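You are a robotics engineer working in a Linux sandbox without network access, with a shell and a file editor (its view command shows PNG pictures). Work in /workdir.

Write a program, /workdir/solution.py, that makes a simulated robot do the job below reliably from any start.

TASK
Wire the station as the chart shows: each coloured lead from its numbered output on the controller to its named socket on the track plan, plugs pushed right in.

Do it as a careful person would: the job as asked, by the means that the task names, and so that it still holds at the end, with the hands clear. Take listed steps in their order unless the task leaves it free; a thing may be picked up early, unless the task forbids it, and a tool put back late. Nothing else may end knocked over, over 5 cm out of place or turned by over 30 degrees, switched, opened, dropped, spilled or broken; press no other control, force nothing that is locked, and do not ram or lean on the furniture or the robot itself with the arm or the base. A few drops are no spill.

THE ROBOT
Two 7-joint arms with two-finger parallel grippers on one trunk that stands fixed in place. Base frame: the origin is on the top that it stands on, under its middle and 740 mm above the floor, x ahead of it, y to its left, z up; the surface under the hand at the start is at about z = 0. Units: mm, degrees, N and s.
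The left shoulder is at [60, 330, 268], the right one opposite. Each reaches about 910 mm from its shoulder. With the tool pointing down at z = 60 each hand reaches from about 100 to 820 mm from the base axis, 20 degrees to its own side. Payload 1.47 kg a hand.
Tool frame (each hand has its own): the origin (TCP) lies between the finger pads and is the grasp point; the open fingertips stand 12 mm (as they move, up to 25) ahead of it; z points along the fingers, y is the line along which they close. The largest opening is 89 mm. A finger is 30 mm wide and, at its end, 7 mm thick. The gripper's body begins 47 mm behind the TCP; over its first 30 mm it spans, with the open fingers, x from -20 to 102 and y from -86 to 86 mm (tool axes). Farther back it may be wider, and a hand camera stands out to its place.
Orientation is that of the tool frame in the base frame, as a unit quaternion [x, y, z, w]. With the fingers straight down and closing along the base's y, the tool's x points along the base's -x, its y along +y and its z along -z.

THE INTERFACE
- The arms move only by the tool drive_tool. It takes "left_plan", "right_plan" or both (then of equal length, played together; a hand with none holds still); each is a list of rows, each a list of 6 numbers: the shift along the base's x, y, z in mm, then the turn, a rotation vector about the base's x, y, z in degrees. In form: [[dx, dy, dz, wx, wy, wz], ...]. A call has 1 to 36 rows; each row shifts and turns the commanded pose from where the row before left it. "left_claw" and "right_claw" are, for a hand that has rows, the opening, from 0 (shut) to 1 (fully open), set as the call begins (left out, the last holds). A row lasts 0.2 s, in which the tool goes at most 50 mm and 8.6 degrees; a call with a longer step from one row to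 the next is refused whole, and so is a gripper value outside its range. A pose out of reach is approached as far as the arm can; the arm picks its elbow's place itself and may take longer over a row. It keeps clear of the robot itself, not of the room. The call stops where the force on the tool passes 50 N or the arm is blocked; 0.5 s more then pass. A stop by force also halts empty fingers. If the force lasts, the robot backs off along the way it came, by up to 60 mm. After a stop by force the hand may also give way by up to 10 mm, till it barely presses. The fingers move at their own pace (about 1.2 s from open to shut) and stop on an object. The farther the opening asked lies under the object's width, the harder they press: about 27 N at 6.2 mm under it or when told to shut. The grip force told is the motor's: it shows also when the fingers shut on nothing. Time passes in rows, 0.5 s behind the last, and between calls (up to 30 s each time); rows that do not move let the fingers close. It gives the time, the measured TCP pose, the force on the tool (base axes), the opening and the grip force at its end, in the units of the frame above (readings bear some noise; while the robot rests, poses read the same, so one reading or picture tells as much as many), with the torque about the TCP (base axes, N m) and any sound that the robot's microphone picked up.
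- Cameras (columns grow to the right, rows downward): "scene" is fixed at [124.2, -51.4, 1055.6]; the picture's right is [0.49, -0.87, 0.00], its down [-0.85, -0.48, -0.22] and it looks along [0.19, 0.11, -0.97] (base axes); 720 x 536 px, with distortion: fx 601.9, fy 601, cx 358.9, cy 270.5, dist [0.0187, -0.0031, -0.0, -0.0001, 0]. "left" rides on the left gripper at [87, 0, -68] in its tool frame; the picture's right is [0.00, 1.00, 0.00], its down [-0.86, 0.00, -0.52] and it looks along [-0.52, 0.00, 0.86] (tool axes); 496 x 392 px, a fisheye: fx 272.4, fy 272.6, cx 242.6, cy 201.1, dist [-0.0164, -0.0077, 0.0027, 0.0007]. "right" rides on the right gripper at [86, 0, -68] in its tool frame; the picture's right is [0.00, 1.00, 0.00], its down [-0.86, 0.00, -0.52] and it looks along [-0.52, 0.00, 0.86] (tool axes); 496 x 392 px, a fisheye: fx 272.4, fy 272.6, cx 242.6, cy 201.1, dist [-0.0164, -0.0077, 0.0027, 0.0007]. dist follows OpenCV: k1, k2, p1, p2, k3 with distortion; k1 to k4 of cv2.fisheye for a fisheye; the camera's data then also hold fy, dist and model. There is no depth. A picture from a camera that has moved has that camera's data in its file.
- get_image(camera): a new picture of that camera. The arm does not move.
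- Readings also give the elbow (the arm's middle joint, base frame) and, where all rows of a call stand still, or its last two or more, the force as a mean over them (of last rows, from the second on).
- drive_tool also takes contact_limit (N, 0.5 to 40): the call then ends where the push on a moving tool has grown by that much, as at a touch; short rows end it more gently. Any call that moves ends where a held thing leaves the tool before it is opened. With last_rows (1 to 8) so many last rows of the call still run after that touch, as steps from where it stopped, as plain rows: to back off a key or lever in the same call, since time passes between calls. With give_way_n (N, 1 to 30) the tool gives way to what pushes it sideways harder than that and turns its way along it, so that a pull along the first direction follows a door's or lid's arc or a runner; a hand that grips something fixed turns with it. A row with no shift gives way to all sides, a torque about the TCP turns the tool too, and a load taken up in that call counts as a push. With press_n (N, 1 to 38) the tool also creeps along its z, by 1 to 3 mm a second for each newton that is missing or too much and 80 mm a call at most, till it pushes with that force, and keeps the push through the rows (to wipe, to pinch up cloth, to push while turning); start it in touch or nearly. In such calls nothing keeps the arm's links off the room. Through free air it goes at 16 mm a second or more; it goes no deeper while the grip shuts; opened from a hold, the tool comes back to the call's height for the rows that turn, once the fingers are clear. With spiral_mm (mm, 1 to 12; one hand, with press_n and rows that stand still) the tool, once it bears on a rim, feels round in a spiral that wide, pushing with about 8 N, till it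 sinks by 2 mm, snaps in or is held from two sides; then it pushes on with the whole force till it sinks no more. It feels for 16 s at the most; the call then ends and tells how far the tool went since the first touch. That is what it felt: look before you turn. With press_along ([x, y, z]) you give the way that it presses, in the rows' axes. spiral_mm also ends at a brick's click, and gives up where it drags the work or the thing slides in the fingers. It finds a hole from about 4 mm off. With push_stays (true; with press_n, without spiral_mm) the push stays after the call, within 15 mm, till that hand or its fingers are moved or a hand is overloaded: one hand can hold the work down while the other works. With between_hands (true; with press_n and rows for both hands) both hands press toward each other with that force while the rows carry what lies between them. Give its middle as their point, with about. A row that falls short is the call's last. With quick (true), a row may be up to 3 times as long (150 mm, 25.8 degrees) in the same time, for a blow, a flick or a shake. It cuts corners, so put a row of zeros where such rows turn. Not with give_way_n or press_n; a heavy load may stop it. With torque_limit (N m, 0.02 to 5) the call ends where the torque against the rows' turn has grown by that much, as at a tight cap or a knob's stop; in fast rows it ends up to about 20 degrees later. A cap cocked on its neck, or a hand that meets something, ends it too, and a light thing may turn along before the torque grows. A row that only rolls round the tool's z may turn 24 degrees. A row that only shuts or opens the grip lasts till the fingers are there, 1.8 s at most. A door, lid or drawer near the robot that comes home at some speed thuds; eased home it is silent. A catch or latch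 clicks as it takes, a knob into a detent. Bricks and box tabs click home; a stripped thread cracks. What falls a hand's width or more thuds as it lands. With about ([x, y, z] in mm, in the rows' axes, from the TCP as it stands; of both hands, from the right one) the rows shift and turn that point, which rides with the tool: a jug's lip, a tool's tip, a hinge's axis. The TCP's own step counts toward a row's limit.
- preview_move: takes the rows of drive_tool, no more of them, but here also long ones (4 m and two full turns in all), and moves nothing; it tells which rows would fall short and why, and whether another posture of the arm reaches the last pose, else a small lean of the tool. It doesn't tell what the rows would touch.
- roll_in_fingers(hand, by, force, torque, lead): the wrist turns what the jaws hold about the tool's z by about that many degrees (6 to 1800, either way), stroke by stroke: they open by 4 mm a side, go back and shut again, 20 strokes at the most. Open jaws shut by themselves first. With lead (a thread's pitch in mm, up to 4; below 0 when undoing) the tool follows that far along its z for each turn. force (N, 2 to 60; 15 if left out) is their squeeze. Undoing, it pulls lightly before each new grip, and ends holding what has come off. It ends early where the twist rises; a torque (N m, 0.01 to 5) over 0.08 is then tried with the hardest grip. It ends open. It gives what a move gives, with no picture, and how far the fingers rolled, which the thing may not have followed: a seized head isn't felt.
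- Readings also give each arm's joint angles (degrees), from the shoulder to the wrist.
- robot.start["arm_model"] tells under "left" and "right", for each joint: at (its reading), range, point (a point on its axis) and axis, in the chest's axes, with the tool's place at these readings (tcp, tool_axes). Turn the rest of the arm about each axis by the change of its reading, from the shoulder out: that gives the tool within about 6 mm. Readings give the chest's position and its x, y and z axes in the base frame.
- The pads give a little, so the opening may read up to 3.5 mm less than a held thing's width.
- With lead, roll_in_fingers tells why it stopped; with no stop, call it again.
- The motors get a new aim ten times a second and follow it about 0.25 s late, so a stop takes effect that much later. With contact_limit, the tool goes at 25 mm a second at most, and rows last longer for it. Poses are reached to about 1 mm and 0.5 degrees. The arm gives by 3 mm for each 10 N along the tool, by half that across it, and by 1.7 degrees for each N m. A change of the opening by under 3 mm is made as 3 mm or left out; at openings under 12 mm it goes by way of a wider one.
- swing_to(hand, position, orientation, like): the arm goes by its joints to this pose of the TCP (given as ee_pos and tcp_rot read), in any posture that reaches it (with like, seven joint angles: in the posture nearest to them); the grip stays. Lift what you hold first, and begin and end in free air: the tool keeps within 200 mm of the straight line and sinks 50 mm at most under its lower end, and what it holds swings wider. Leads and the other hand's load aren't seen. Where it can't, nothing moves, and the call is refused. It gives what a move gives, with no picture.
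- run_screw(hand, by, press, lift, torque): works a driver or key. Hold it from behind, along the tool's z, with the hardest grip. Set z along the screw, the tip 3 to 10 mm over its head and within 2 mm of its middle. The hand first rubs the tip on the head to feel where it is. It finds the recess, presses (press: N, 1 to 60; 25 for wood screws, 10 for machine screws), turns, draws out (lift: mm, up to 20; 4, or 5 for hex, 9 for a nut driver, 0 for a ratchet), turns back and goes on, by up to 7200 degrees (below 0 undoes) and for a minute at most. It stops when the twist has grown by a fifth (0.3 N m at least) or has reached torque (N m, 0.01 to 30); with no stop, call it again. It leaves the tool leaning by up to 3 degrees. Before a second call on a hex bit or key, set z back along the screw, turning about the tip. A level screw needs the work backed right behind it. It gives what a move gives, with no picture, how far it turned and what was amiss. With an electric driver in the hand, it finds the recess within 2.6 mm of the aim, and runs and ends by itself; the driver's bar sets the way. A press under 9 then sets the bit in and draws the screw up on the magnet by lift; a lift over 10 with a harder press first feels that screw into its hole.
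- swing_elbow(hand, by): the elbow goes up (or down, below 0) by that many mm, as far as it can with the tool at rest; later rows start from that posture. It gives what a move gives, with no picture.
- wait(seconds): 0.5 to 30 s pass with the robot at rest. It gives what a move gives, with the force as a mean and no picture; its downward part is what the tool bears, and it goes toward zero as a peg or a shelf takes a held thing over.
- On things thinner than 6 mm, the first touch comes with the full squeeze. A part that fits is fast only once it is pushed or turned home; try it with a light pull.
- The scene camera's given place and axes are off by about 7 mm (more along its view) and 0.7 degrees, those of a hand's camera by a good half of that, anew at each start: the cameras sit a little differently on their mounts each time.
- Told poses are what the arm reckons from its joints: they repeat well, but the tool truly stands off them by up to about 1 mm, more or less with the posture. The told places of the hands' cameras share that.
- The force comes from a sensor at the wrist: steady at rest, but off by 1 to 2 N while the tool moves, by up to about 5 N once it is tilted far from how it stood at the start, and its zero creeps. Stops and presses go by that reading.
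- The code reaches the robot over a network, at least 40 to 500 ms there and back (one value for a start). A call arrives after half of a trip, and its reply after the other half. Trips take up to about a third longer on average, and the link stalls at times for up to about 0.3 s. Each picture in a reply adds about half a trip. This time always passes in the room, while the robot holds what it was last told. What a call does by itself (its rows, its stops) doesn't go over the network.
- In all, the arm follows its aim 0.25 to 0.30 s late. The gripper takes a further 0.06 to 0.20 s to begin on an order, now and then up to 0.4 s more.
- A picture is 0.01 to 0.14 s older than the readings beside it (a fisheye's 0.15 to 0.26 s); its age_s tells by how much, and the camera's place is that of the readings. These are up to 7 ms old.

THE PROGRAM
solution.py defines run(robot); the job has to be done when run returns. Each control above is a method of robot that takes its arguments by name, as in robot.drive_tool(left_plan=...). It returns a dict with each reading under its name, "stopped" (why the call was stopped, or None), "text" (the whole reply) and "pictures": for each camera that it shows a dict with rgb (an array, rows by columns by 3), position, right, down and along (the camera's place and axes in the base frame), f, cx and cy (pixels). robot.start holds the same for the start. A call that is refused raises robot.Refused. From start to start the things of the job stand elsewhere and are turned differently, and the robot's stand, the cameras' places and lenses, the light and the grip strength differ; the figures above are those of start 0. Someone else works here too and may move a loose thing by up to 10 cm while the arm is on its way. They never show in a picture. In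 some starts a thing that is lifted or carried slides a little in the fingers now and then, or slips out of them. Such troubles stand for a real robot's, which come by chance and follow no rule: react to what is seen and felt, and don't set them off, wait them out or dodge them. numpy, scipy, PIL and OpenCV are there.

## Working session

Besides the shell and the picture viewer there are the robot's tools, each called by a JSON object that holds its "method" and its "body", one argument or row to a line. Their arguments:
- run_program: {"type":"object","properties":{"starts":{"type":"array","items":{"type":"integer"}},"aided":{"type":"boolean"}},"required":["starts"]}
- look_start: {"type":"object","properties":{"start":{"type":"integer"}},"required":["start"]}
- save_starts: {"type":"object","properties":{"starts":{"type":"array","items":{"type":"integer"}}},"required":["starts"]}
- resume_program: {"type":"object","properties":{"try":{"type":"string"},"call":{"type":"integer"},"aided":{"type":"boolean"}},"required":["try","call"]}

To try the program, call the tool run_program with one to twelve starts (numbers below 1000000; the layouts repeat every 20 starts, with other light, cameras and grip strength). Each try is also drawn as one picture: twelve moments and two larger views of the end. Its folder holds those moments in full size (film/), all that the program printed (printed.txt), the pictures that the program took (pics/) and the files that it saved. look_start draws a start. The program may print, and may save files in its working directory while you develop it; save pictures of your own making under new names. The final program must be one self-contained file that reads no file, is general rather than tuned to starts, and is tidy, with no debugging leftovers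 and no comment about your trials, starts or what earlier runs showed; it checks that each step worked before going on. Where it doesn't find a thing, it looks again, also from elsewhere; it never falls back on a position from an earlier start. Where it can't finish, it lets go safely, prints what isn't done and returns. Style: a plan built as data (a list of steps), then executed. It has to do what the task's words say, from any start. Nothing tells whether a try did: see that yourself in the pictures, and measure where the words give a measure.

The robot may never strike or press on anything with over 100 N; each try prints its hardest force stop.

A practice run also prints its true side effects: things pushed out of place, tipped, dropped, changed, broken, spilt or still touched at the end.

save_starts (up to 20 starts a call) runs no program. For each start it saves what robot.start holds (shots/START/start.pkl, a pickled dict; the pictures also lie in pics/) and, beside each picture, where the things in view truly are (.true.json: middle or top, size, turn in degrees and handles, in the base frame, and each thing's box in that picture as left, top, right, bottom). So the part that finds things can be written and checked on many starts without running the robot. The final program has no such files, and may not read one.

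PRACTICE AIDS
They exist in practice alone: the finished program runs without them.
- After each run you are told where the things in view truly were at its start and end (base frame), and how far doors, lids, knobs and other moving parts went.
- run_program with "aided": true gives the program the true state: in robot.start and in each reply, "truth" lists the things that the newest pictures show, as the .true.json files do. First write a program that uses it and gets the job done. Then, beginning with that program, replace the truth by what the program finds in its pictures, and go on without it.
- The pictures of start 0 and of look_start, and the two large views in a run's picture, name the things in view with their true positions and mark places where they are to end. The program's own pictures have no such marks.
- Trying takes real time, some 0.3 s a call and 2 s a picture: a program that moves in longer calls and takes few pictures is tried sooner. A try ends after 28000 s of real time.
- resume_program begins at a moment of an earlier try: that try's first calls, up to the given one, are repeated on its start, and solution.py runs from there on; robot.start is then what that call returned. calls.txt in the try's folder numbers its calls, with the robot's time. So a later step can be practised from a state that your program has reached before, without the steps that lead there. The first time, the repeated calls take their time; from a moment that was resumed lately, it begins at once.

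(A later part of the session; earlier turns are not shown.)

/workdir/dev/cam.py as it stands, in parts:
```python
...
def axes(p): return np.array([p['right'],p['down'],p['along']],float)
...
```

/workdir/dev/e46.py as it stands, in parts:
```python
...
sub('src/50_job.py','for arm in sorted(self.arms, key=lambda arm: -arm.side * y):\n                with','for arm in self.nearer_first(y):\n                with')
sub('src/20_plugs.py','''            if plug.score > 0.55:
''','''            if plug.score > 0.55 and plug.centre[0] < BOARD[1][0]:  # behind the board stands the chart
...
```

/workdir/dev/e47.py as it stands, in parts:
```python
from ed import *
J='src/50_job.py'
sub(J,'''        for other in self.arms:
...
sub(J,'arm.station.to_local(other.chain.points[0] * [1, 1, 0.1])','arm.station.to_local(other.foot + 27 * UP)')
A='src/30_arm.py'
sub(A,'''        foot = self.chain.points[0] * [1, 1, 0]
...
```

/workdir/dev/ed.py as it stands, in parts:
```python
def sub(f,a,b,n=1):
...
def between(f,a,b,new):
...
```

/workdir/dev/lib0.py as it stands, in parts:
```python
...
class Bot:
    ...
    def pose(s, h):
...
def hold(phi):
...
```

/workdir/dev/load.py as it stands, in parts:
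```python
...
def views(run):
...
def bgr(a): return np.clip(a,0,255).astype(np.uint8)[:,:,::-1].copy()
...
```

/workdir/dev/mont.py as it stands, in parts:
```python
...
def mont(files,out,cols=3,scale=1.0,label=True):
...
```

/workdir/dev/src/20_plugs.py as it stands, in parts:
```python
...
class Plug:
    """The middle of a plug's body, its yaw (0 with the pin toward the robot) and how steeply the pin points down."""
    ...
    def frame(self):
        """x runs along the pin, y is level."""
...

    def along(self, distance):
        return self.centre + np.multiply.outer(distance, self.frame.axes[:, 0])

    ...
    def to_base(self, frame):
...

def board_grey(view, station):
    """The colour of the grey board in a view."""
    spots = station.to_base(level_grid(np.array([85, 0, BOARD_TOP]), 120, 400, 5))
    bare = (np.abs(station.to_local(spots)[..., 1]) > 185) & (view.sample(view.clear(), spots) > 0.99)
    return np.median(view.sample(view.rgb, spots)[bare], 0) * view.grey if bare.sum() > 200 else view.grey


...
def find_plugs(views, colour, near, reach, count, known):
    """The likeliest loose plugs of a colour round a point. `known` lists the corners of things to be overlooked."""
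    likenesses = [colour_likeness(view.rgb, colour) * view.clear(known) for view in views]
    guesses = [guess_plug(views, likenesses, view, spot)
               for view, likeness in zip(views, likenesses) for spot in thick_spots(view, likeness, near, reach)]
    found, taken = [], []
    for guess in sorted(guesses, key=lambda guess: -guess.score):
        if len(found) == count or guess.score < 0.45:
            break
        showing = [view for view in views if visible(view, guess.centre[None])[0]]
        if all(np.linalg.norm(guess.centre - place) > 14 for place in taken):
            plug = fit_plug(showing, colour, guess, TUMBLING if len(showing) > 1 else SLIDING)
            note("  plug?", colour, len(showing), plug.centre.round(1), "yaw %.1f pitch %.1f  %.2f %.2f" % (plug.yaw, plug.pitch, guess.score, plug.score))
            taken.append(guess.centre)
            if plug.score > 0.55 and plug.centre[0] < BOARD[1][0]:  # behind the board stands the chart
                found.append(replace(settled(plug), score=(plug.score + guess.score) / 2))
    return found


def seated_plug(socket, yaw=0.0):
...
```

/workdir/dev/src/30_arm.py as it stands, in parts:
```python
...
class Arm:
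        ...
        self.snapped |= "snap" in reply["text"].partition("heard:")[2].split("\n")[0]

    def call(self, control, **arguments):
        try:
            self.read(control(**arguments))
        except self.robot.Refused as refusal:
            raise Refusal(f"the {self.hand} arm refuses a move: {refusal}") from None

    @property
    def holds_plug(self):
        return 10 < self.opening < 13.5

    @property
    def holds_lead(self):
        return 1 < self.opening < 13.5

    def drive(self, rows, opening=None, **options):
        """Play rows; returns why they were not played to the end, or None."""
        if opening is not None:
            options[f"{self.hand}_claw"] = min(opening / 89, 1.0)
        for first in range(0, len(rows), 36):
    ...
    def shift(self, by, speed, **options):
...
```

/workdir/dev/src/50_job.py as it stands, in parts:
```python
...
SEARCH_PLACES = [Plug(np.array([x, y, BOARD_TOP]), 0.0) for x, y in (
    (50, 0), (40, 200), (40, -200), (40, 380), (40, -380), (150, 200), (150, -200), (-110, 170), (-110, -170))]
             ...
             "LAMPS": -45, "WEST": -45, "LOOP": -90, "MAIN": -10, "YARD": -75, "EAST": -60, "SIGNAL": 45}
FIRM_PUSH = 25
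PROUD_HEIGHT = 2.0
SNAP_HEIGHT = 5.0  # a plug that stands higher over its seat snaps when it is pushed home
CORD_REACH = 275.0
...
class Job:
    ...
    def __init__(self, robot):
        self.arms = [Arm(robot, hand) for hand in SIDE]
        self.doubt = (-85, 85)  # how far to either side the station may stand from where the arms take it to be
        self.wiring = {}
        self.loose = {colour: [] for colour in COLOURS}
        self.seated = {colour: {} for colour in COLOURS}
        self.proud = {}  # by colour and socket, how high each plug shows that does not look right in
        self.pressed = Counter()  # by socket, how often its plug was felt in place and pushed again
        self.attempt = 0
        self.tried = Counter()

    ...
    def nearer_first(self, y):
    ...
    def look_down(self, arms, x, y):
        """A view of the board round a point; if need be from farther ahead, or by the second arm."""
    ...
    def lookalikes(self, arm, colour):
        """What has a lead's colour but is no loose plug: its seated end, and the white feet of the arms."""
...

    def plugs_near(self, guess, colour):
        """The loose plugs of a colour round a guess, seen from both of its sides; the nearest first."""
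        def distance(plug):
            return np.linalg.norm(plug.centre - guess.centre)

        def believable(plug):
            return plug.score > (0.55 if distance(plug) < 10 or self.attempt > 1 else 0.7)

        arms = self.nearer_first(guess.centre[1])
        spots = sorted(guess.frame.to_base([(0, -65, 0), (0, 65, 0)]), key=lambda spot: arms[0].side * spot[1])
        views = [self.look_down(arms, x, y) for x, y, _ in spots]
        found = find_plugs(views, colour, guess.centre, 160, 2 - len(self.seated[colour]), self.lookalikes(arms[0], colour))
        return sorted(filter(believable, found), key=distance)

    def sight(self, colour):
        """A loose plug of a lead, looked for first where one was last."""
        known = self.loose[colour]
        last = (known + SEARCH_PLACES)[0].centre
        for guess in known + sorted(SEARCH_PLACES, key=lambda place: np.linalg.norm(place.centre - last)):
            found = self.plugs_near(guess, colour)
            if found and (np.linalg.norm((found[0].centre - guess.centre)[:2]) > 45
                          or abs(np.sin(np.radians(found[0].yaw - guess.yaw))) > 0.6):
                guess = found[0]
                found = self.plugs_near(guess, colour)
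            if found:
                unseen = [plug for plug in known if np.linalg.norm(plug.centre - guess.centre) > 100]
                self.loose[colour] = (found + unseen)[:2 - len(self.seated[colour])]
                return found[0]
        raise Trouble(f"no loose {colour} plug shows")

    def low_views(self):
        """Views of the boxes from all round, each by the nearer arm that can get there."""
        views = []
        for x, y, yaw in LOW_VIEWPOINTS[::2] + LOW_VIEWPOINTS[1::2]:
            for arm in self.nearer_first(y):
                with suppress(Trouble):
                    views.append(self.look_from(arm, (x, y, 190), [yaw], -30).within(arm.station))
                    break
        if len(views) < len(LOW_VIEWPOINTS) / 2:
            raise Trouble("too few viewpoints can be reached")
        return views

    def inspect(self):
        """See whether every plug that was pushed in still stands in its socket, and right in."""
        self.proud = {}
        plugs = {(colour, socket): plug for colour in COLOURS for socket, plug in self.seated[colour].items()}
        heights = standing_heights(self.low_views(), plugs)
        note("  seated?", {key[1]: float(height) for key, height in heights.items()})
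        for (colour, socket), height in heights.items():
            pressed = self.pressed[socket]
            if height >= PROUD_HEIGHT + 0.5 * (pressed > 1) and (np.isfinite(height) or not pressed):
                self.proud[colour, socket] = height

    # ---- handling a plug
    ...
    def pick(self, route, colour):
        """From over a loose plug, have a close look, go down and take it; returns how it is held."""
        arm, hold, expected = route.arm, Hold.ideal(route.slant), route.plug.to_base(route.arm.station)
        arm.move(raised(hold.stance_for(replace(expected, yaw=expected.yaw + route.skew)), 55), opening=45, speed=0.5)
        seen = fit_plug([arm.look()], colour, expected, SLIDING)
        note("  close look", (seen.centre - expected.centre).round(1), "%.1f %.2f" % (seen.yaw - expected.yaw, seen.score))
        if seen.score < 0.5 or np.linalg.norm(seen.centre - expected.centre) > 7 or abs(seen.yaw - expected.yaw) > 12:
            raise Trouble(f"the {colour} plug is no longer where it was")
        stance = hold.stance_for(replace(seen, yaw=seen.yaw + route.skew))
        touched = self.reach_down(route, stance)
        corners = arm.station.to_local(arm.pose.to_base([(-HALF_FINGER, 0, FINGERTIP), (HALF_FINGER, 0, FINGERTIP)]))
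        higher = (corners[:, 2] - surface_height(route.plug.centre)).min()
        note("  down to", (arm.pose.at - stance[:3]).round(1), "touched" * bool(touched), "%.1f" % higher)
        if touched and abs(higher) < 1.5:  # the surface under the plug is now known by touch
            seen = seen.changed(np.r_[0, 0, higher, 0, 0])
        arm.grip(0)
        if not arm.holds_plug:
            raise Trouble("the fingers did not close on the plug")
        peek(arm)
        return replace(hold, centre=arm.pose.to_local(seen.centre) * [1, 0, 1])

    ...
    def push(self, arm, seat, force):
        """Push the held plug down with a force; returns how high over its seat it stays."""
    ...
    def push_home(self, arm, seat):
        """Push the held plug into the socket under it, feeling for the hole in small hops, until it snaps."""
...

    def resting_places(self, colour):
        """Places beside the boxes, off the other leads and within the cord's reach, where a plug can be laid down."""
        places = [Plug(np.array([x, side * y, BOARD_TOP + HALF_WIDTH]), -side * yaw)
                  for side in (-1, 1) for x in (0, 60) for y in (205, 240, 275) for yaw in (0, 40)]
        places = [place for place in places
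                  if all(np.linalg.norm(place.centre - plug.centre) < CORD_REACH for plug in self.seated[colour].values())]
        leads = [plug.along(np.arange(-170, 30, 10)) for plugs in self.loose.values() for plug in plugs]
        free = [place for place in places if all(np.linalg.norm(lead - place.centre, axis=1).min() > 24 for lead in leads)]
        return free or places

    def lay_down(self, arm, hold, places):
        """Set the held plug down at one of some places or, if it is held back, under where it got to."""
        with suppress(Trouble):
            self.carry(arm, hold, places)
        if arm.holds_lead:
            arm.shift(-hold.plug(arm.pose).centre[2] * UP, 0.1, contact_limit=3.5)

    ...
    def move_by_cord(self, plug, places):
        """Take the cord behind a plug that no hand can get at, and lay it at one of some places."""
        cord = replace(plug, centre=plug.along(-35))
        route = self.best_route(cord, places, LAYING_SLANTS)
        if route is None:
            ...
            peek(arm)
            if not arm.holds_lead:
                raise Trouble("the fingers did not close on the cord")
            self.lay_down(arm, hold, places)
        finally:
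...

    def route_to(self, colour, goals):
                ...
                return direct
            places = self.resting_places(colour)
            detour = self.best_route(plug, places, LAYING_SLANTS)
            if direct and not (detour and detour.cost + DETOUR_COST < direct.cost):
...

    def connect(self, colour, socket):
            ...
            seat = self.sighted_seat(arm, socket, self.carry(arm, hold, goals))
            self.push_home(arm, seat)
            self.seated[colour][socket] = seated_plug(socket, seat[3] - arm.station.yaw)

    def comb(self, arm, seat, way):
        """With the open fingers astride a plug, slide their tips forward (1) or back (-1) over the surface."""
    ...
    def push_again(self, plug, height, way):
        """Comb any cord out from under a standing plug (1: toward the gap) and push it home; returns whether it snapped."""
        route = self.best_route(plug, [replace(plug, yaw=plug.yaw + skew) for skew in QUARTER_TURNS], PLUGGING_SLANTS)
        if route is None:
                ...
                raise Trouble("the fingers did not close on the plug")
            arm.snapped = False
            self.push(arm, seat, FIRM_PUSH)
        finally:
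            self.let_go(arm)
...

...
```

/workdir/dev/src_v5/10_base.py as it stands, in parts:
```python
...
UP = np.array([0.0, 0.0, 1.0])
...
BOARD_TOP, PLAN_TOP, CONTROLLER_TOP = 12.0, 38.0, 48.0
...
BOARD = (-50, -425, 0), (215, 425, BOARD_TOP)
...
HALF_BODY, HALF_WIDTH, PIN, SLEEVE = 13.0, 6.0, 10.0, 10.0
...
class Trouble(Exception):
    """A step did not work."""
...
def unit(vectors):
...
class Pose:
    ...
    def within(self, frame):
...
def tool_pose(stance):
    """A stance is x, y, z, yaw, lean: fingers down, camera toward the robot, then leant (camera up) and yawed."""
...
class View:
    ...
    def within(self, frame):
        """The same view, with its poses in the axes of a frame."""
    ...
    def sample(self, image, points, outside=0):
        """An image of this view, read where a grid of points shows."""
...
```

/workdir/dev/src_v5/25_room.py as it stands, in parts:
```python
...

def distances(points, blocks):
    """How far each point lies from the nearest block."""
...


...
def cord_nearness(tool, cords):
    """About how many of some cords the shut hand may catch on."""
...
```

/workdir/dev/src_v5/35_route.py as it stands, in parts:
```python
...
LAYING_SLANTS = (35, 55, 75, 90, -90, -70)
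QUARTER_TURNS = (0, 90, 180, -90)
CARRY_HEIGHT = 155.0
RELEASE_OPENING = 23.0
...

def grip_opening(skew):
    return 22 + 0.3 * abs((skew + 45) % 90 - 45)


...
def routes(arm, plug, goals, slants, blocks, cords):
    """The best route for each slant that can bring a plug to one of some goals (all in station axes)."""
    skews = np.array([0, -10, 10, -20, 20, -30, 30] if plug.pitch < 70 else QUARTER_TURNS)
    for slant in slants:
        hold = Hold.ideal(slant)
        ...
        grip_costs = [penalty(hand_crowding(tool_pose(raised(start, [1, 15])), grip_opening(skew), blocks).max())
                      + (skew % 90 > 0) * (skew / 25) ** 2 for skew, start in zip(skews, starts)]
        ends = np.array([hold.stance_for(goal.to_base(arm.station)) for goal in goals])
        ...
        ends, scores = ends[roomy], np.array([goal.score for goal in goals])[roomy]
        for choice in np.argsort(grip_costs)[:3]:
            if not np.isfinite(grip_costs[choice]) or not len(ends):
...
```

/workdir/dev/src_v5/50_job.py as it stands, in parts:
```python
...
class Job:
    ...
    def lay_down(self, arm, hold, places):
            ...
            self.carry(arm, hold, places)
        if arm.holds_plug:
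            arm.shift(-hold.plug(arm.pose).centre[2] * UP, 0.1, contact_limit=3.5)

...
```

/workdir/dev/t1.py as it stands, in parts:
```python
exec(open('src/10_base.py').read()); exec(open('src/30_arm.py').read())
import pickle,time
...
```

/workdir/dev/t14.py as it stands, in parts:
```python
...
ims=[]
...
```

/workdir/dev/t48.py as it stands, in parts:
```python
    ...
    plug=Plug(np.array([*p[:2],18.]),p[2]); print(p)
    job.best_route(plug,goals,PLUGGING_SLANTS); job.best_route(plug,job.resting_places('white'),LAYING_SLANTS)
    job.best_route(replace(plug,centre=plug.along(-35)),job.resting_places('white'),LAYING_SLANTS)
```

View /tmp/a.png

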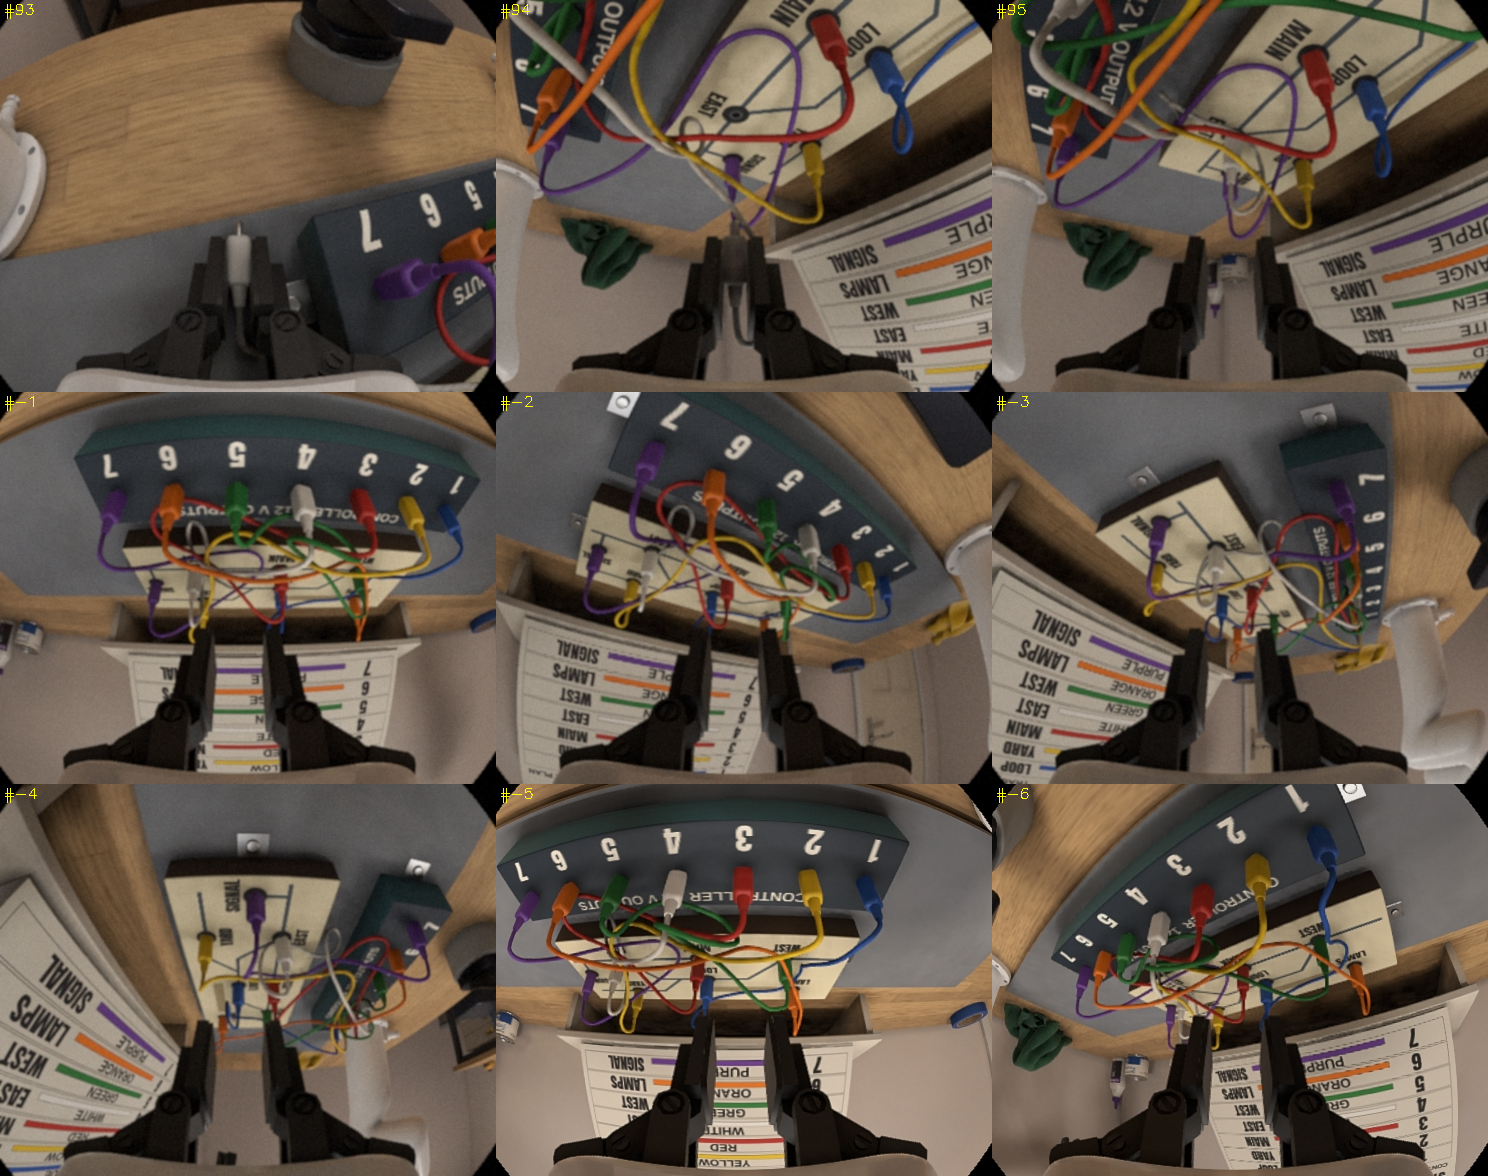

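```bash
cd /workdir/dev; cat > t49.py <<'E'
from load import *
run=sys.argv[1]; sock=sys.argv[2]
V=views(run)[-8:]; ims=[]
for v in V:
    v=v.within(v.station); p=seated_plug(sock)
    t=v.camera.at-p.centre; a=unit(np.cross(UP,t))
    g=p.centre+np.arange(45,-30,-.2)[:,None,None]*UP+np.arange(-30,30,.2)[None,:,None]*a
    im=bgr(v.sample(v.picture['rgb'].astype(np.float32),g)*1.2); cv2.putText(im,'%.0f'%np.linalg.norm(t),(3,14),0,.5,(0,255,255)); ims.append(im)
mont(ims,'/tmp/a.png',4,1.0)
E
python3 t49.py 030_start87 EAST
```

```text
(no output)
```

View /tmp/a.png

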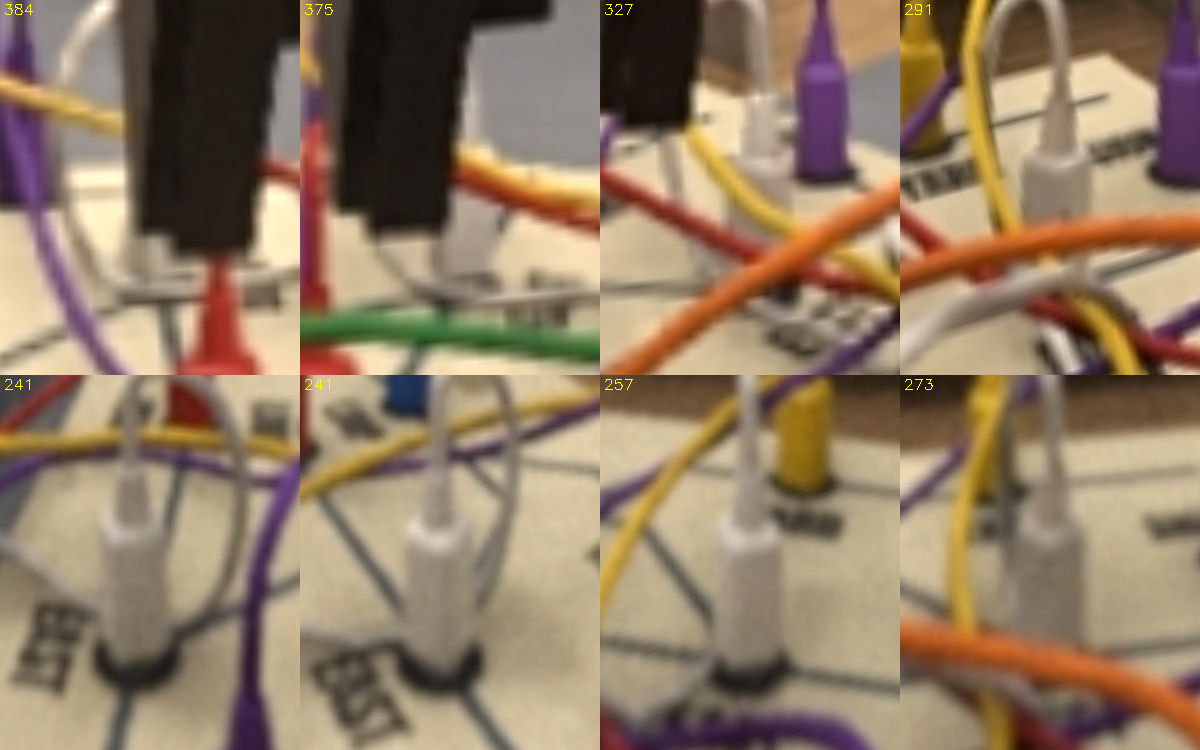

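```bash
cd /workdir/dev; cat > t50.py <<'E'
from load import *
rows=[]
for f in sorted(glob.glob('/workdir/runs/0[123]*/trace.txt')):
    if f[14:17] not in ('017','018','019','027','030'): continue
    short={}; key=None; first=True
    for l in open(f):
        if l.startswith('== '): key=l[3:].strip().split(' ',1)[1] if 'press' not in l else None
        m=re.match(r'    push 25 short (\S+) \[\s*(\S+)\s+(\S+)\s*\] SNAP',l)
        if m and key: short[key]=(float(m[1]),float(m[2]))
        if l.startswith('  seated? {'):
            H=eval(l[10:].replace('inf','99'))
            for k in list(short):
                if k in H: rows.append((f[14:26],k,*short.pop(k),H[k]))
S=np.array([r[2] for r in rows]); H=np.array([r[4] for r in rows]); print(len(rows))
print('short pct',np.percentile(S[H<1.5],[1,5,25,50,75,90,95,99]))
edges=[-9,0,.5,1,1.5,2,2.5,3,9]
print('      ',edges)
for h in np.unique(H): print('%5.1f'%h,np.histogram(S[H==h],edges)[0])
for r in rows:
    if r[4]>=1.5 or r[2]>=2.3: print(r)
E
python3 t50.py
```

```text
340
short pct [-3.15 -1.    0.1   0.5   1.    1.4   1.66  2.35]
       [-9, 0, 0.5, 1, 1.5, 2, 2.5, 3, 9]
 -2.0 [2 4 2 0 0 0 0 0]
 -1.5 [3 4 0 0 1 0 0 0]
 -1.0 [ 9 12 21  7  1  1  0  0]
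 -0.5 [ 8 12 16 11  1  0  0  0]
  0.0 [12 12 23 18  3  2  1  1]
  0.5 [20 23 23 15  8  1  0  0]
  1.0 [14  8 12  9  2  5  0  1]
  1.5 [2 1 0 3 0 0 1 0]
  2.0 [1 1 0 0 1 0 0 0]
  2.5 [0 0 0 0 1 0 0 0]
  7.0 [0 1 0 0 0 0 0 0]
('018_start65/', 'output 4', 0.4, -0.5, 1.5)
('018_start66/', 'EAST', 0.3, -0.4, 7.0)
('018_start68/', 'EAST', -1.1, -0.7, 1.5)
('018_start70/', 'output 6', -0.3, -2.0, 2.0)
('018_start72/', 'output 4', 0.2, -0.7, 2.0)
('018_start78/', 'EAST', -0.2, -0.5, 1.5)
('018_start78/', 'output 6', 1.5, -1.7, 2.5)
('027_start80/', 'SIGNAL', 2.6, -0.2, 0.0)
('027_start83/', 'SIGNAL', 1.4, -0.7, 1.5)
('027_start86/', 'LOOP', 1.1, -0.3, 1.5)
('027_start87/', 'output 4', 1.9, 0.1, 2.0)
('027_start90/', 'SIGNAL', 1.4, -0.3, 1.5)
('027_start94/', 'SIGNAL', 3.5, -0.7, 1.0)
('027_start99/', 'SIGNAL', 2.4, -0.7, 1.0)
('030_start87/', 'output 6', 3.0, -0.3, 0.0)
('030_start87/', 'EAST', 2.7, -1.9, 1.5)
```

```bash
cd /workdir/dev; cat > e48.py <<'E'
from ed import *
J='src/50_job.py'; A='src/30_arm.py'; P='src/20_plugs.py'
sub(A,'''
    @property
    def holds_lead(self):
        return 1 < self.opening < 13.5
''','')
sub(J,'''        if arm.holds_lead:
            arm.shift(-hold.plug(arm.pose).centre[2] * UP, 0.1, contact_limit=3.5)''','''        arm.shift(-hold.plug(arm.pose).centre[2] * UP, 0.1, contact_limit=3.5)''')
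sub(J,'''                if arm.holds_lead:
                    self.lay_down(arm, hold, [origin] + self.resting_places(colour))''','''                if arm.holds_plug:
                    self.lay_down(arm, hold, [origin] + self.resting_places(colour, origin))''')
sub(J,'''            if not arm.holds_lead:
                raise Trouble("the fingers did not close on the cord")
''','')
sub(J,'places = self.resting_places(colour)\n','places = self.resting_places(colour, plug)\n')
between(J,'    def resting_places(self','    def lay_down(self','''    def resting_places(self, colour, plug):
        """Places beside the boxes, off the other leads and within the cord's reach; those near the plug are preferred."""
        places = [Plug(np.array([x, side * y, BOARD_TOP + HALF_WIDTH]), -side * yaw)
                  for side in (-1, 1) for x in (20, 70) for y in (205, 240, 275) for yaw in (0, 40)]
        places = [replace(place, score=-(distance(place, plug) / 250) ** 2) for place in places
                  if all(distance(place, end) < CORD_REACH for end in self.seated[colour].values())]
        leads = [other.along(np.arange(-170, 30, 10)) for plugs in self.loose.values() for other in plugs if other is not plug]
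        free = [place for place in places if all(np.linalg.norm(lead - place.centre, axis=1).min() > 24 for lead in leads)]
        return free or places

''')
between(J,'    def plugs_near(self','    def low_views(self','''    def plugs_near(self, guess, colour):
        """The loose plugs of a colour round a guess, seen from both of its sides; the clear and near ones first."""
        arms = self.nearer_first(guess.centre[1])
        spots = sorted(guess.frame.to_base([(0, -65, 0), (0, 65, 0)]), key=lambda spot: arms[0].side * spot[1])
        views = [self.look_down(arms, x, y) for x, y, _ in spots]
        found = find_plugs(views, colour, guess.centre, 160, 2 - len(self.seated[colour]), self.lookalikes(arms[0], colour))
        for plug in found:
            if distance(plug, guess) < 10:  # the earlier sight of it counts too
                plug.score = max(plug.score, (plug.score + guess.score) / 2)
        return sorted(found, key=lambda plug: (plug.score < CLEAR_SCORE, distance(plug, guess)))

    def sight(self, colour):
        """A loose plug of a lead, looked for first where one was last. A faint one serves if no clear one shows."""
        known, sightings = self.loose[colour], []
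        for guess in known + sorted(SEARCH_PLACES, key=partial(distance, (known + SEARCH_PLACES)[0])):
            found = self.plugs_near(guess, colour)
            if found and (distance(found[0], guess) > 45 or abs(np.sin(np.radians(found[0].yaw - guess.yaw))) > 0.6):
                guess = found[0]
                found = self.plugs_near(guess, colour)
            if found:
                sightings.append(found + [plug for plug in known if distance(plug, guess) > 100])
                if found[0].score >= CLEAR_SCORE:
                    break
        if not sightings:
            raise Trouble(f"no loose {colour} plug shows")
        self.loose[colour] = max(sightings, key=lambda plugs: plugs[0].score)[:2 - len(self.seated[colour])]
        return self.loose[colour][0]

''')
sub(J,'FIRM_PUSH = 25\n','CLEAR_SCORE = 0.7\nFIRM_PUSH = 25\n')
sub(J,'np.linalg.norm(seen.centre - expected.centre) > 7','distance(seen, expected) > 7')
sub(P,'''def board_grey(view''','''def distance(plug, other):
    return np.linalg.norm(plug.centre - other.centre)


def board_grey(view''')
sub(P,'''    found, taken = [], []
''','''    found, fitted = [], []
''')
sub(P,'''        if all(np.linalg.norm(guess.centre - place) > 14 for place in taken):''','''        if all(distance(guess, other) > 14 for other in fitted):''')
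sub(P,'''            taken.append(guess.centre)
            if plug.score > 0.55 and plug.centre[0] < BOARD[1][0]:  # behind the board stands the chart
''','''            fitted.append(guess)
            if plug.score > 0.55 and -130 < plug.centre[0] < BOARD[1][0]:  # not on the arms or the chart
''')
sub('src/10_base.py','','',0) if 0 else None
sub(P,'''    def along(self, distance):
        return self.centre + np.multiply.outer(distance, self.frame.axes[:, 0])''','''    def along(self, by):
        return self.centre + np.multiply.outer(by, self.frame.axes[:, 0])''')
sub('src/25_room.py','def distances(points','def clearances(points'); sub('src/25_room.py','distances(','clearances(',0)
# felt height
sub(J,'''        self.pressed = Counter()''','''        self.stopped_short = set()  # the sockets whose plug did not feel right in
        self.pressed = Counter()''')
sub(J,'''            pressed = self.pressed[socket]
''','''            pressed = self.pressed[socket]
            if socket in self.stopped_short and not pressed:
                height = max(height, PROUD_HEIGHT)
''')
sub(J,'''            self.push_home(arm, seat)
''','''            self.push_home(arm, seat)
            if arm.pose.at[2] > seat[2] + PROUD_HEIGHT + 0.2:
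                self.stopped_short.add(socket)
''')
sub('src/35_route.py','''                      + (skew % 90 > 0) * (skew / 25) ** 2 for skew, start in zip(skews, starts)]''','''                      + (skew % 90 > 0) * (skew / 25) ** 2 + 0.5 * cord_nearness(tool_pose(start), cords)
                      for skew, start in zip(skews, starts)]''')
E
python3 e48.py && ./build.sh h_res.py; sed -i "s/resting_places('white')/resting_places('white',plug)/g" t48.py; python3 t48.py; (for n in 3 7 14 17 0 18; do python3 dry.py $n & done; wait) 2>&1 | grep -v 'The station'
```

```text
1524 ../solution.py
(-26, 274.6, -70)


r 1.09 s-70 k20 | l 1.21 s-70 k10 | l 1.26 s55 k0 | l 1.59 s35 k30
(-16, 282, -42)
l 0.66 s25 k0 | l 0.74 s30 k0 | l 0.78 s20 k0 | l 0.90 s35 k0
l 0.32 s35 k0 | l 1.36 s55 k0 | l 2.27 s-70 k0 | r 2.41 s35 k30
l 0.10 s55 k0 | l 0.12 s35 k0 | r 0.19 s35 k0 | r 0.42 s-70 k0
(-19, 282, -42)
l 0.61 s25 k10 | l 0.74 s30 k10 | l 0.79 s20 k10 | l 1.04 s35 k0
l 0.47 s35 k0 | l 1.92 s55 k10 | l 2.55 s-70 k10
l 0.11 s55 k0 | l 0.12 s35 k0 | r 0.20 s35 k0 | r 0.42 s-70 k0
(-22, 282, -42)
l 1.47 s30 k20 | l 1.50 s25 k20 | l 1.57 s35 k20 | l 1.90 s42 k20
l 1.03 s35 k20 | l 3.27 s-70 k20
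l 0.13 s35 k0 | l 0.14 s55 k0 | r 0.20 s35 k0 | r 0.43 s-70 k0
(-25, 282, -45)


l 0.13 s35 k0 | r 0.21 s35 k0 | l 0.24 s55 k0 | r 0.43 s-70 k0
(-7, 255, 0)
l 0.73 s35 k0 | l 0.95 s30 k0 | r 0.95 s35 k-10 | l 1.02 s25 k10
l 0.10 s35 k0 | r 0.35 s35 k-10 | r 0.52 s-70 k0 | l 0.58 s55 k0
l 0.05 s55 k0 | l 0.46 s-70 k0 | r 0.47 s55 k-10 | r 0.81 s-90 k0
(-7, 288, 0)
l 0.60 s30 k0 | l 0.73 s35 k0 | l 1.07 s42 k0 | l 1.18 s25 k0
l 0.13 s35 k0 | l 0.69 s55 k0 | r 0.82 s35 k-10 | l 1.19 s-70 k0
l 0.08 s55 k0 | l 0.49 s-70 k0 | l 0.59 s35 k0 | r 0.94 s-90 k0
(-40, 260, -70)


l 1.98 s55 k0 | l 2.52 s-70 k10 | r 2.93 s-70 k30
(-45, 230, -90)


l 1.87 s55 k0 | l 2.29 s-70 k0 | r 2.54 s-70 k10
17 102s  MA:r.2/-15  3:r.0/15   WE:l1.2/-75  5:l.4/15   1:l1.0/60   LO:l1.1/0    7:r.0/0    SI:l.1/30   4:l.3/15   EA:l.4/0    YA:r.8/-75  2:r.6/0    LA:l.4/-60  6:l.8/0    MA:l.3 3:r.2 LA:l.1 6:r.2 YA:r.5 2:r.1 WE:l.2 5:r.2 1:l.1 LO:l.7 7:l.0 SI:l.0 4:l.2 EA:r.5
18 108s  MA:r.1/-15  3:r.0/-15  WE:r.1/-45  5:l.0/15   1:r.1/15   LO:l.7/-60  7:l.3/0    SI:r.8/-45  4:l.2/15   EA:l.6/0    YA:r.6/-75  2:r.1/0    LA:l.2/-45  6:l.5/-15  MA:l.3 3:r.2 LA:r.2 6:l.2 YA:r.5 2:r.1 WE:r.0 5:l.2 1:r.1 LO:r.2 7:l.1 SI:l.0 4:l.3 EA:r.5
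0 109s  MA:r.1/-15  3:r.1/-30  WE:r.1/-45  5:l.0/15   1:r.1/15   LO:l.7/-60  7:l.3/-15  SI:r.8/-45  4:l.1/15   EA:l.7/-60  YA:r.7/-90  2:r.1/-15  LA:l.3/-45  6:l.2/0    MA:l.3 3:r.5 LA:r.2 6:l.2 YA:r.1 2:r.1 WE:r.0 5:l.2 1:r.1 LO:r.2 7:l.1 SI:l.0 4:l.1 EA:r.5
Not done: push the green plug right into output 5
3 111s  MA:r.2/-15  3:r.2/15   WE:r.3/-60  5:l.2/45   1:l1.2/60   LO:l.7/-60  7:l.1/15   SI:l.1/30   4:l.5/0    EA:l.6/-60  YA:r.8/-75  2:r.3/15   LA:l.4/-45  6:l.6/30   MA:l.3 3:r.3 LA:r.3 6:l.5 YA:r.5 2:r.1 WE:r.0 5:none[no hand can take the plug where it stands] 5:none[no hand can take the plug where it stands] 5:none[no hand can take the plug where it stands] 5:none[no hand can take the plug where it stands] 1:r.0 LO:l.3 7:l.0 SI:l.0 4:r.2 EA:r.4 5:none[no hand can take the plug where it stands] 5:none[no hand can take the plug where it stands] 5:none[no hand can take the plug where it stands] 5:none[no hand can take the plug where it stands] 5:none[no hand can take the plug where it stands] 5:none[no hand can take the plug where it stands] 5:none[no hand can take the plug where it stands] 5:none[no hand can take the plug where it stands] 5:none[no hand can take the plug where it stands] 5:none[no hand can take the plug where it stands] 5:none[no hand can take the plug where it stands] 5:none[no hand can take the plug where it stands]
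Not done: push the green plug right into output 5
7 112s  MA:l.2/0    3:r.5/75   WE:r.3/-15  5:l.2/45   1:l1.3/45   LO:l1.0/0    7:l.2/15   SI:l.1/30   4:l.9/-15  EA:l.4/0    YA:r.9/-90  2:r.2/0    LA:l.6/0    6:l1.1/30   MA:r.3 3:r.3 LA:r.0 6:l.6 YA:r.2 2:r.2 WE:l.5 5:none[no hand can take the plug where it stands] 5:none[no hand can take the plug where it stands] 5:none[no hand can take the plug where it stands] 5:none[no hand can take the plug where it stands] 1:r.2 LO:r.7 7:l.1 SI:l.0 4:r.3 EA:r.4 5:none[no hand can take the plug where it stands] 5:none[no hand can take the plug where it stands] 5:none[no hand can take the plug where it stands] 5:none[no hand can take the plug where it stands] 5:none[no hand can take the plug where it stands] 5:none[no hand can take the plug where it stands] 5:none[no hand can take the plug where it stands] 5:none[no hand can take the plug where it stands] 5:none[no hand can take the plug where it stands] 5:none[no hand can take the plug where it stands] 5:none[no hand can take the plug where it stands] 5:none[no hand can take the plug where it stands]
Not done: push the red plug right into output 3
14 113s  MA:r.1/-15  3:l.2/45   WE:r.1/-45  5:l.6/15   1:r.3/-15  LO:l.6/-60  7:r1.4/-45  SI:l.6/60   4:l.4/-75  EA:l.5/0    YA:r.5/-75  2:r.3/-15  LA:l.2/-60  6:l.3/0    MA:l.3 3:none[no hand can take the plug where it stands] 3:none[no hand can take the plug where it stands] 3:none[no hand can take the plug where it stands] 3:none[no hand can take the plug where it stands] LA:r.1 6:l.2 YA:r.5 2:r.3 WE:r.0 5:l.3 1:r.1 LO:r.3 7:l.2 SI:l.0 4:l.3 EA:r.5 3:none[no hand can take the plug where it stands] 3:none[no hand can take the plug where it stands] 3:none[no hand can take the plug where it stands] 3:none[no hand can take the plug where it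 stands] 3:none[no hand can take the plug where it stands] 3:none[no hand can take the plug where it stands] 3:none[no hand can take the plug where it stands] 3:none[no hand can take the plug where it stands] 3:none[no hand can take the plug where it stands] 3:none[no hand can take the plug where it stands] 3:none[no hand can take the plug where it stands] 3:none[no hand can take the plug where it stands]
```

```bash
cd /workdir/dev; cat > e49.py <<'E'
from ed import *
J='src/50_job.py'; R='src/35_route.py'
sub(R,'QUARTER_TURNS = (0, 90, 180, -90)\n','''# How far the hand may be yawed from a plug. The closing fingers turn the plug square to them.
LYING_SKEWS = (0, -10, 10, -20, 20, -30, 30)
STANDING_SKEWS = tuple(range(-180, 180, 30))
''')
sub(R,'''def grip_opening(skew):
    return 22 + 0.3 * abs((skew + 45) % 90 - 45)
''','''def off_square(skew):
    return abs((skew + 45) % 90 - 45)


def grip_opening(skew):
    return 22 + 0.3 * off_square(skew)
''')
sub(R,'''    skews = np.array([0, -10, 10, -20, 20, -30, 30] if plug.pitch < 70 else QUARTER_TURNS)
''','''    skews = LYING_SKEWS if plug.pitch < 70 else STANDING_SKEWS
''')
sub(R,'(skew % 90 > 0) * (skew / 25) ** 2','(off_square(skew) / 25) ** 2')
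sub(R,'np.argsort(grip_costs)[:3]:','np.argsort(grip_costs):')
sub(J,'for skew in QUARTER_TURNS], PLUGGING','for skew in STANDING_SKEWS], PLUGGING')
sub(J,'''            arm.snapped = False
            self.push(arm, seat, FIRM_PUSH)
''','''            plug.yaw, arm.snapped = yaw, False
            self.push(arm, seat, FIRM_PUSH)
''')
E
python3 e49.py && ./build.sh h_res.py; (for n in 3 7 14 17 0 18; do python3 dry.py $n & done; wait) 2>&1 | grep -v 'The station' | cut -c1-500; nproc
```

```text
1530 ../solution.py
17 158s  MA:r.2/-15  3:r.0/15   WE:l1.2/-75  5:l.4/15   1:l1.0/60   LO:l1.1/0    7:r.0/0    SI:l.1/30   4:l.3/15   EA:l.4/0    YA:r.8/-75  2:r.6/0    LA:l.4/-60  6:l.8/0    MA:l.3 3:r.2 LA:l.1 6:r.2 YA:r.4 2:r.1 WE:l.2 5:r.2 1:l.1 LO:l.6 7:l.0 SI:l.0 4:l.2 EA:r.5
3 161s  MA:r.2/-15  3:r.2/15   WE:r.3/-60  5:l.2/45   1:l1.2/60   LO:l.7/-60  7:l.1/15   SI:l.1/30   4:l.5/0    EA:l.6/-60  YA:r.8/-75  2:r.3/15   LA:l.4/-45  6:l.6/30   MA:l.3 3:r.3 LA:r.3 6:l.5 YA:r.4 2:r.1 WE:r.0 5:r1.9 1:r.0 LO:l.3 7:l.0 SI:l.0 4:r.2 EA:r.4
7 165s  MA:l.2/0    3:r.5/75   WE:r.3/-15  5:l.2/45   1:l1.3/45   LO:l1.0/0    7:l.2/15   SI:l.1/30   4:l.9/-15  EA:l.4/0    YA:r.9/-90  2:r.2/0    LA:l.6/0    6:l1.1/30   MA:r.3 3:r.3 LA:r.0 6:l.6 YA:r.2 2:r.2 WE:r.4 5:r2.6 1:r.0 LO:r.5 7:l.1 SI:l.0 4:r.3 EA:r.4
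14 166s  MA:r.1/-15  3:l.2/45   WE:r.1/-45  5:l.6/15   1:r.3/-15  LO:l.6/-60  7:r1.4/-45  SI:l.6/60   4:l.4/-75  EA:l.5/0    YA:r.5/-75  2:r.3/-15  LA:l.2/-60  6:l.3/0    MA:l.3 3:l2.5 LA:r.1 6:l.2 YA:r.4 2:r.3 WE:r.0 5:l.3 1:r.1 LO:r.2 7:l.2 SI:l.0 4:l.3 EA:r.5
0 166s  MA:r.1/-15  3:r.1/-30  WE:r.1/-45  5:l.0/15   1:r.1/15   LO:l.7/-60  7:l.3/-15  SI:l.8/30   4:l.1/15   EA:l.7/-60  YA:r.7/-90  2:r.1/-15  LA:l.3/-45  6:l.2/0    MA:l.3 3:r.5 LA:r.1 6:l.2 YA:r.1 2:r.1 WE:r.0 5:l.2 1:l.0 LO:l.2 7:l.0 SI:l.0 4:l.1 EA:r.5
18 166s  MA:r.1/-15  3:r.0/-15  WE:r.1/-45  5:l.0/15   1:r.1/15   LO:l.7/-60  7:l.3/0    SI:l.8/45   4:l.2/15   EA:l.6/0    YA:r.6/-75  2:r.1/0    LA:l.2/-45  6:l.5/-15  MA:l.3 3:r.2 LA:r.1 6:l.2 YA:r.4 2:r.1 WE:r.0 5:l.2 1:l.0 LO:l.2 7:l.0 SI:l.0 4:l.3 EA:r.5
2
```

{"method": "resume_program", "body": {
  "try": "027_start87",
  "call": 388
}}

```text
start 87: the program ran to its end; ended at 1332 s after 335 calls; force stops 0; side effects: none; picture: runs/031_start87/film.png
truly, at the start (base frame, mm): red lead middle [288.0, -150.0, 14.0]; red plug middle [178.0, -133.0, 18.0], turned 90.0 degrees; red plug middle [178.0, -166.0, 18.0], turned 90.0 degrees; blue lead middle [288.0, 327.0, 14.0]; blue plug middle [178.0, 344.0, 18.0], turned 90.0 degrees; blue plug middle [178.0, 311.0, 18.0], turned 90.0 degrees; yellow lead middle [289.0, -290.0, 14.0]; yellow plug middle [178.0, -273.0, 18.0], turned 90.0 degrees; yellow plug middle [178.0, -306.0, 18.0], turned 90.0 degrees; green lead middle [288.0, 260.0, 14.0]; green plug middle [178.0, 277.0, 18.0], turned 90.0 degrees; green plug middle [178.0, 244.0, 18.0], turned 90.0 degrees; white lead middle [288.0, 394.0, 14.0]; white plug middle [178.0, 411.0, 18.0], turned 90.0 degrees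; white plug middle [178.0, 378.0, 18.0], turned 90.0 degrees; purple lead middle [289.0, -220.0, 14.0]
truly, at the end (base frame, mm): red lead middle [230.0, 14.0, 76.0]; red plug middle [297.0, 55.0, 52.0], turned 63.0 degrees; red plug middle [184.0, 97.0, 61.0], turned 89.0 degrees; blue lead middle [294.0, 126.0, 71.0]; blue plug middle [337.0, 60.0, 51.0], turned 30.0 degrees; blue plug middle [184.0, 181.0, 61.0], turned 134.0 degrees; yellow lead middle [243.0, 19.0, 83.0]; yellow plug middle [364.0, -30.0, 52.0], turned 13.0 degrees; yellow plug middle [184.0, 138.0, 62.0], turned 105.0 degrees; green lead middle [219.0, 75.0, 85.0]; green plug middle [183.0, 13.0, 62.0], turned 46.0 degrees; green plug middle [297.0, 140.0, 51.0], turned 76.0 degrees; white lead middle [276.0, 60.0, 72.0]; white plug middle [184.0, 54.0, 63.0], turned 165.0 degrees; white plug middle [297.0, -30.0, 51.0], turned -150.0 degrees; purple lead middle [279.0, -27.0, 76.0]
The station is wired.
cpu 25 t 1332 calls 329
```

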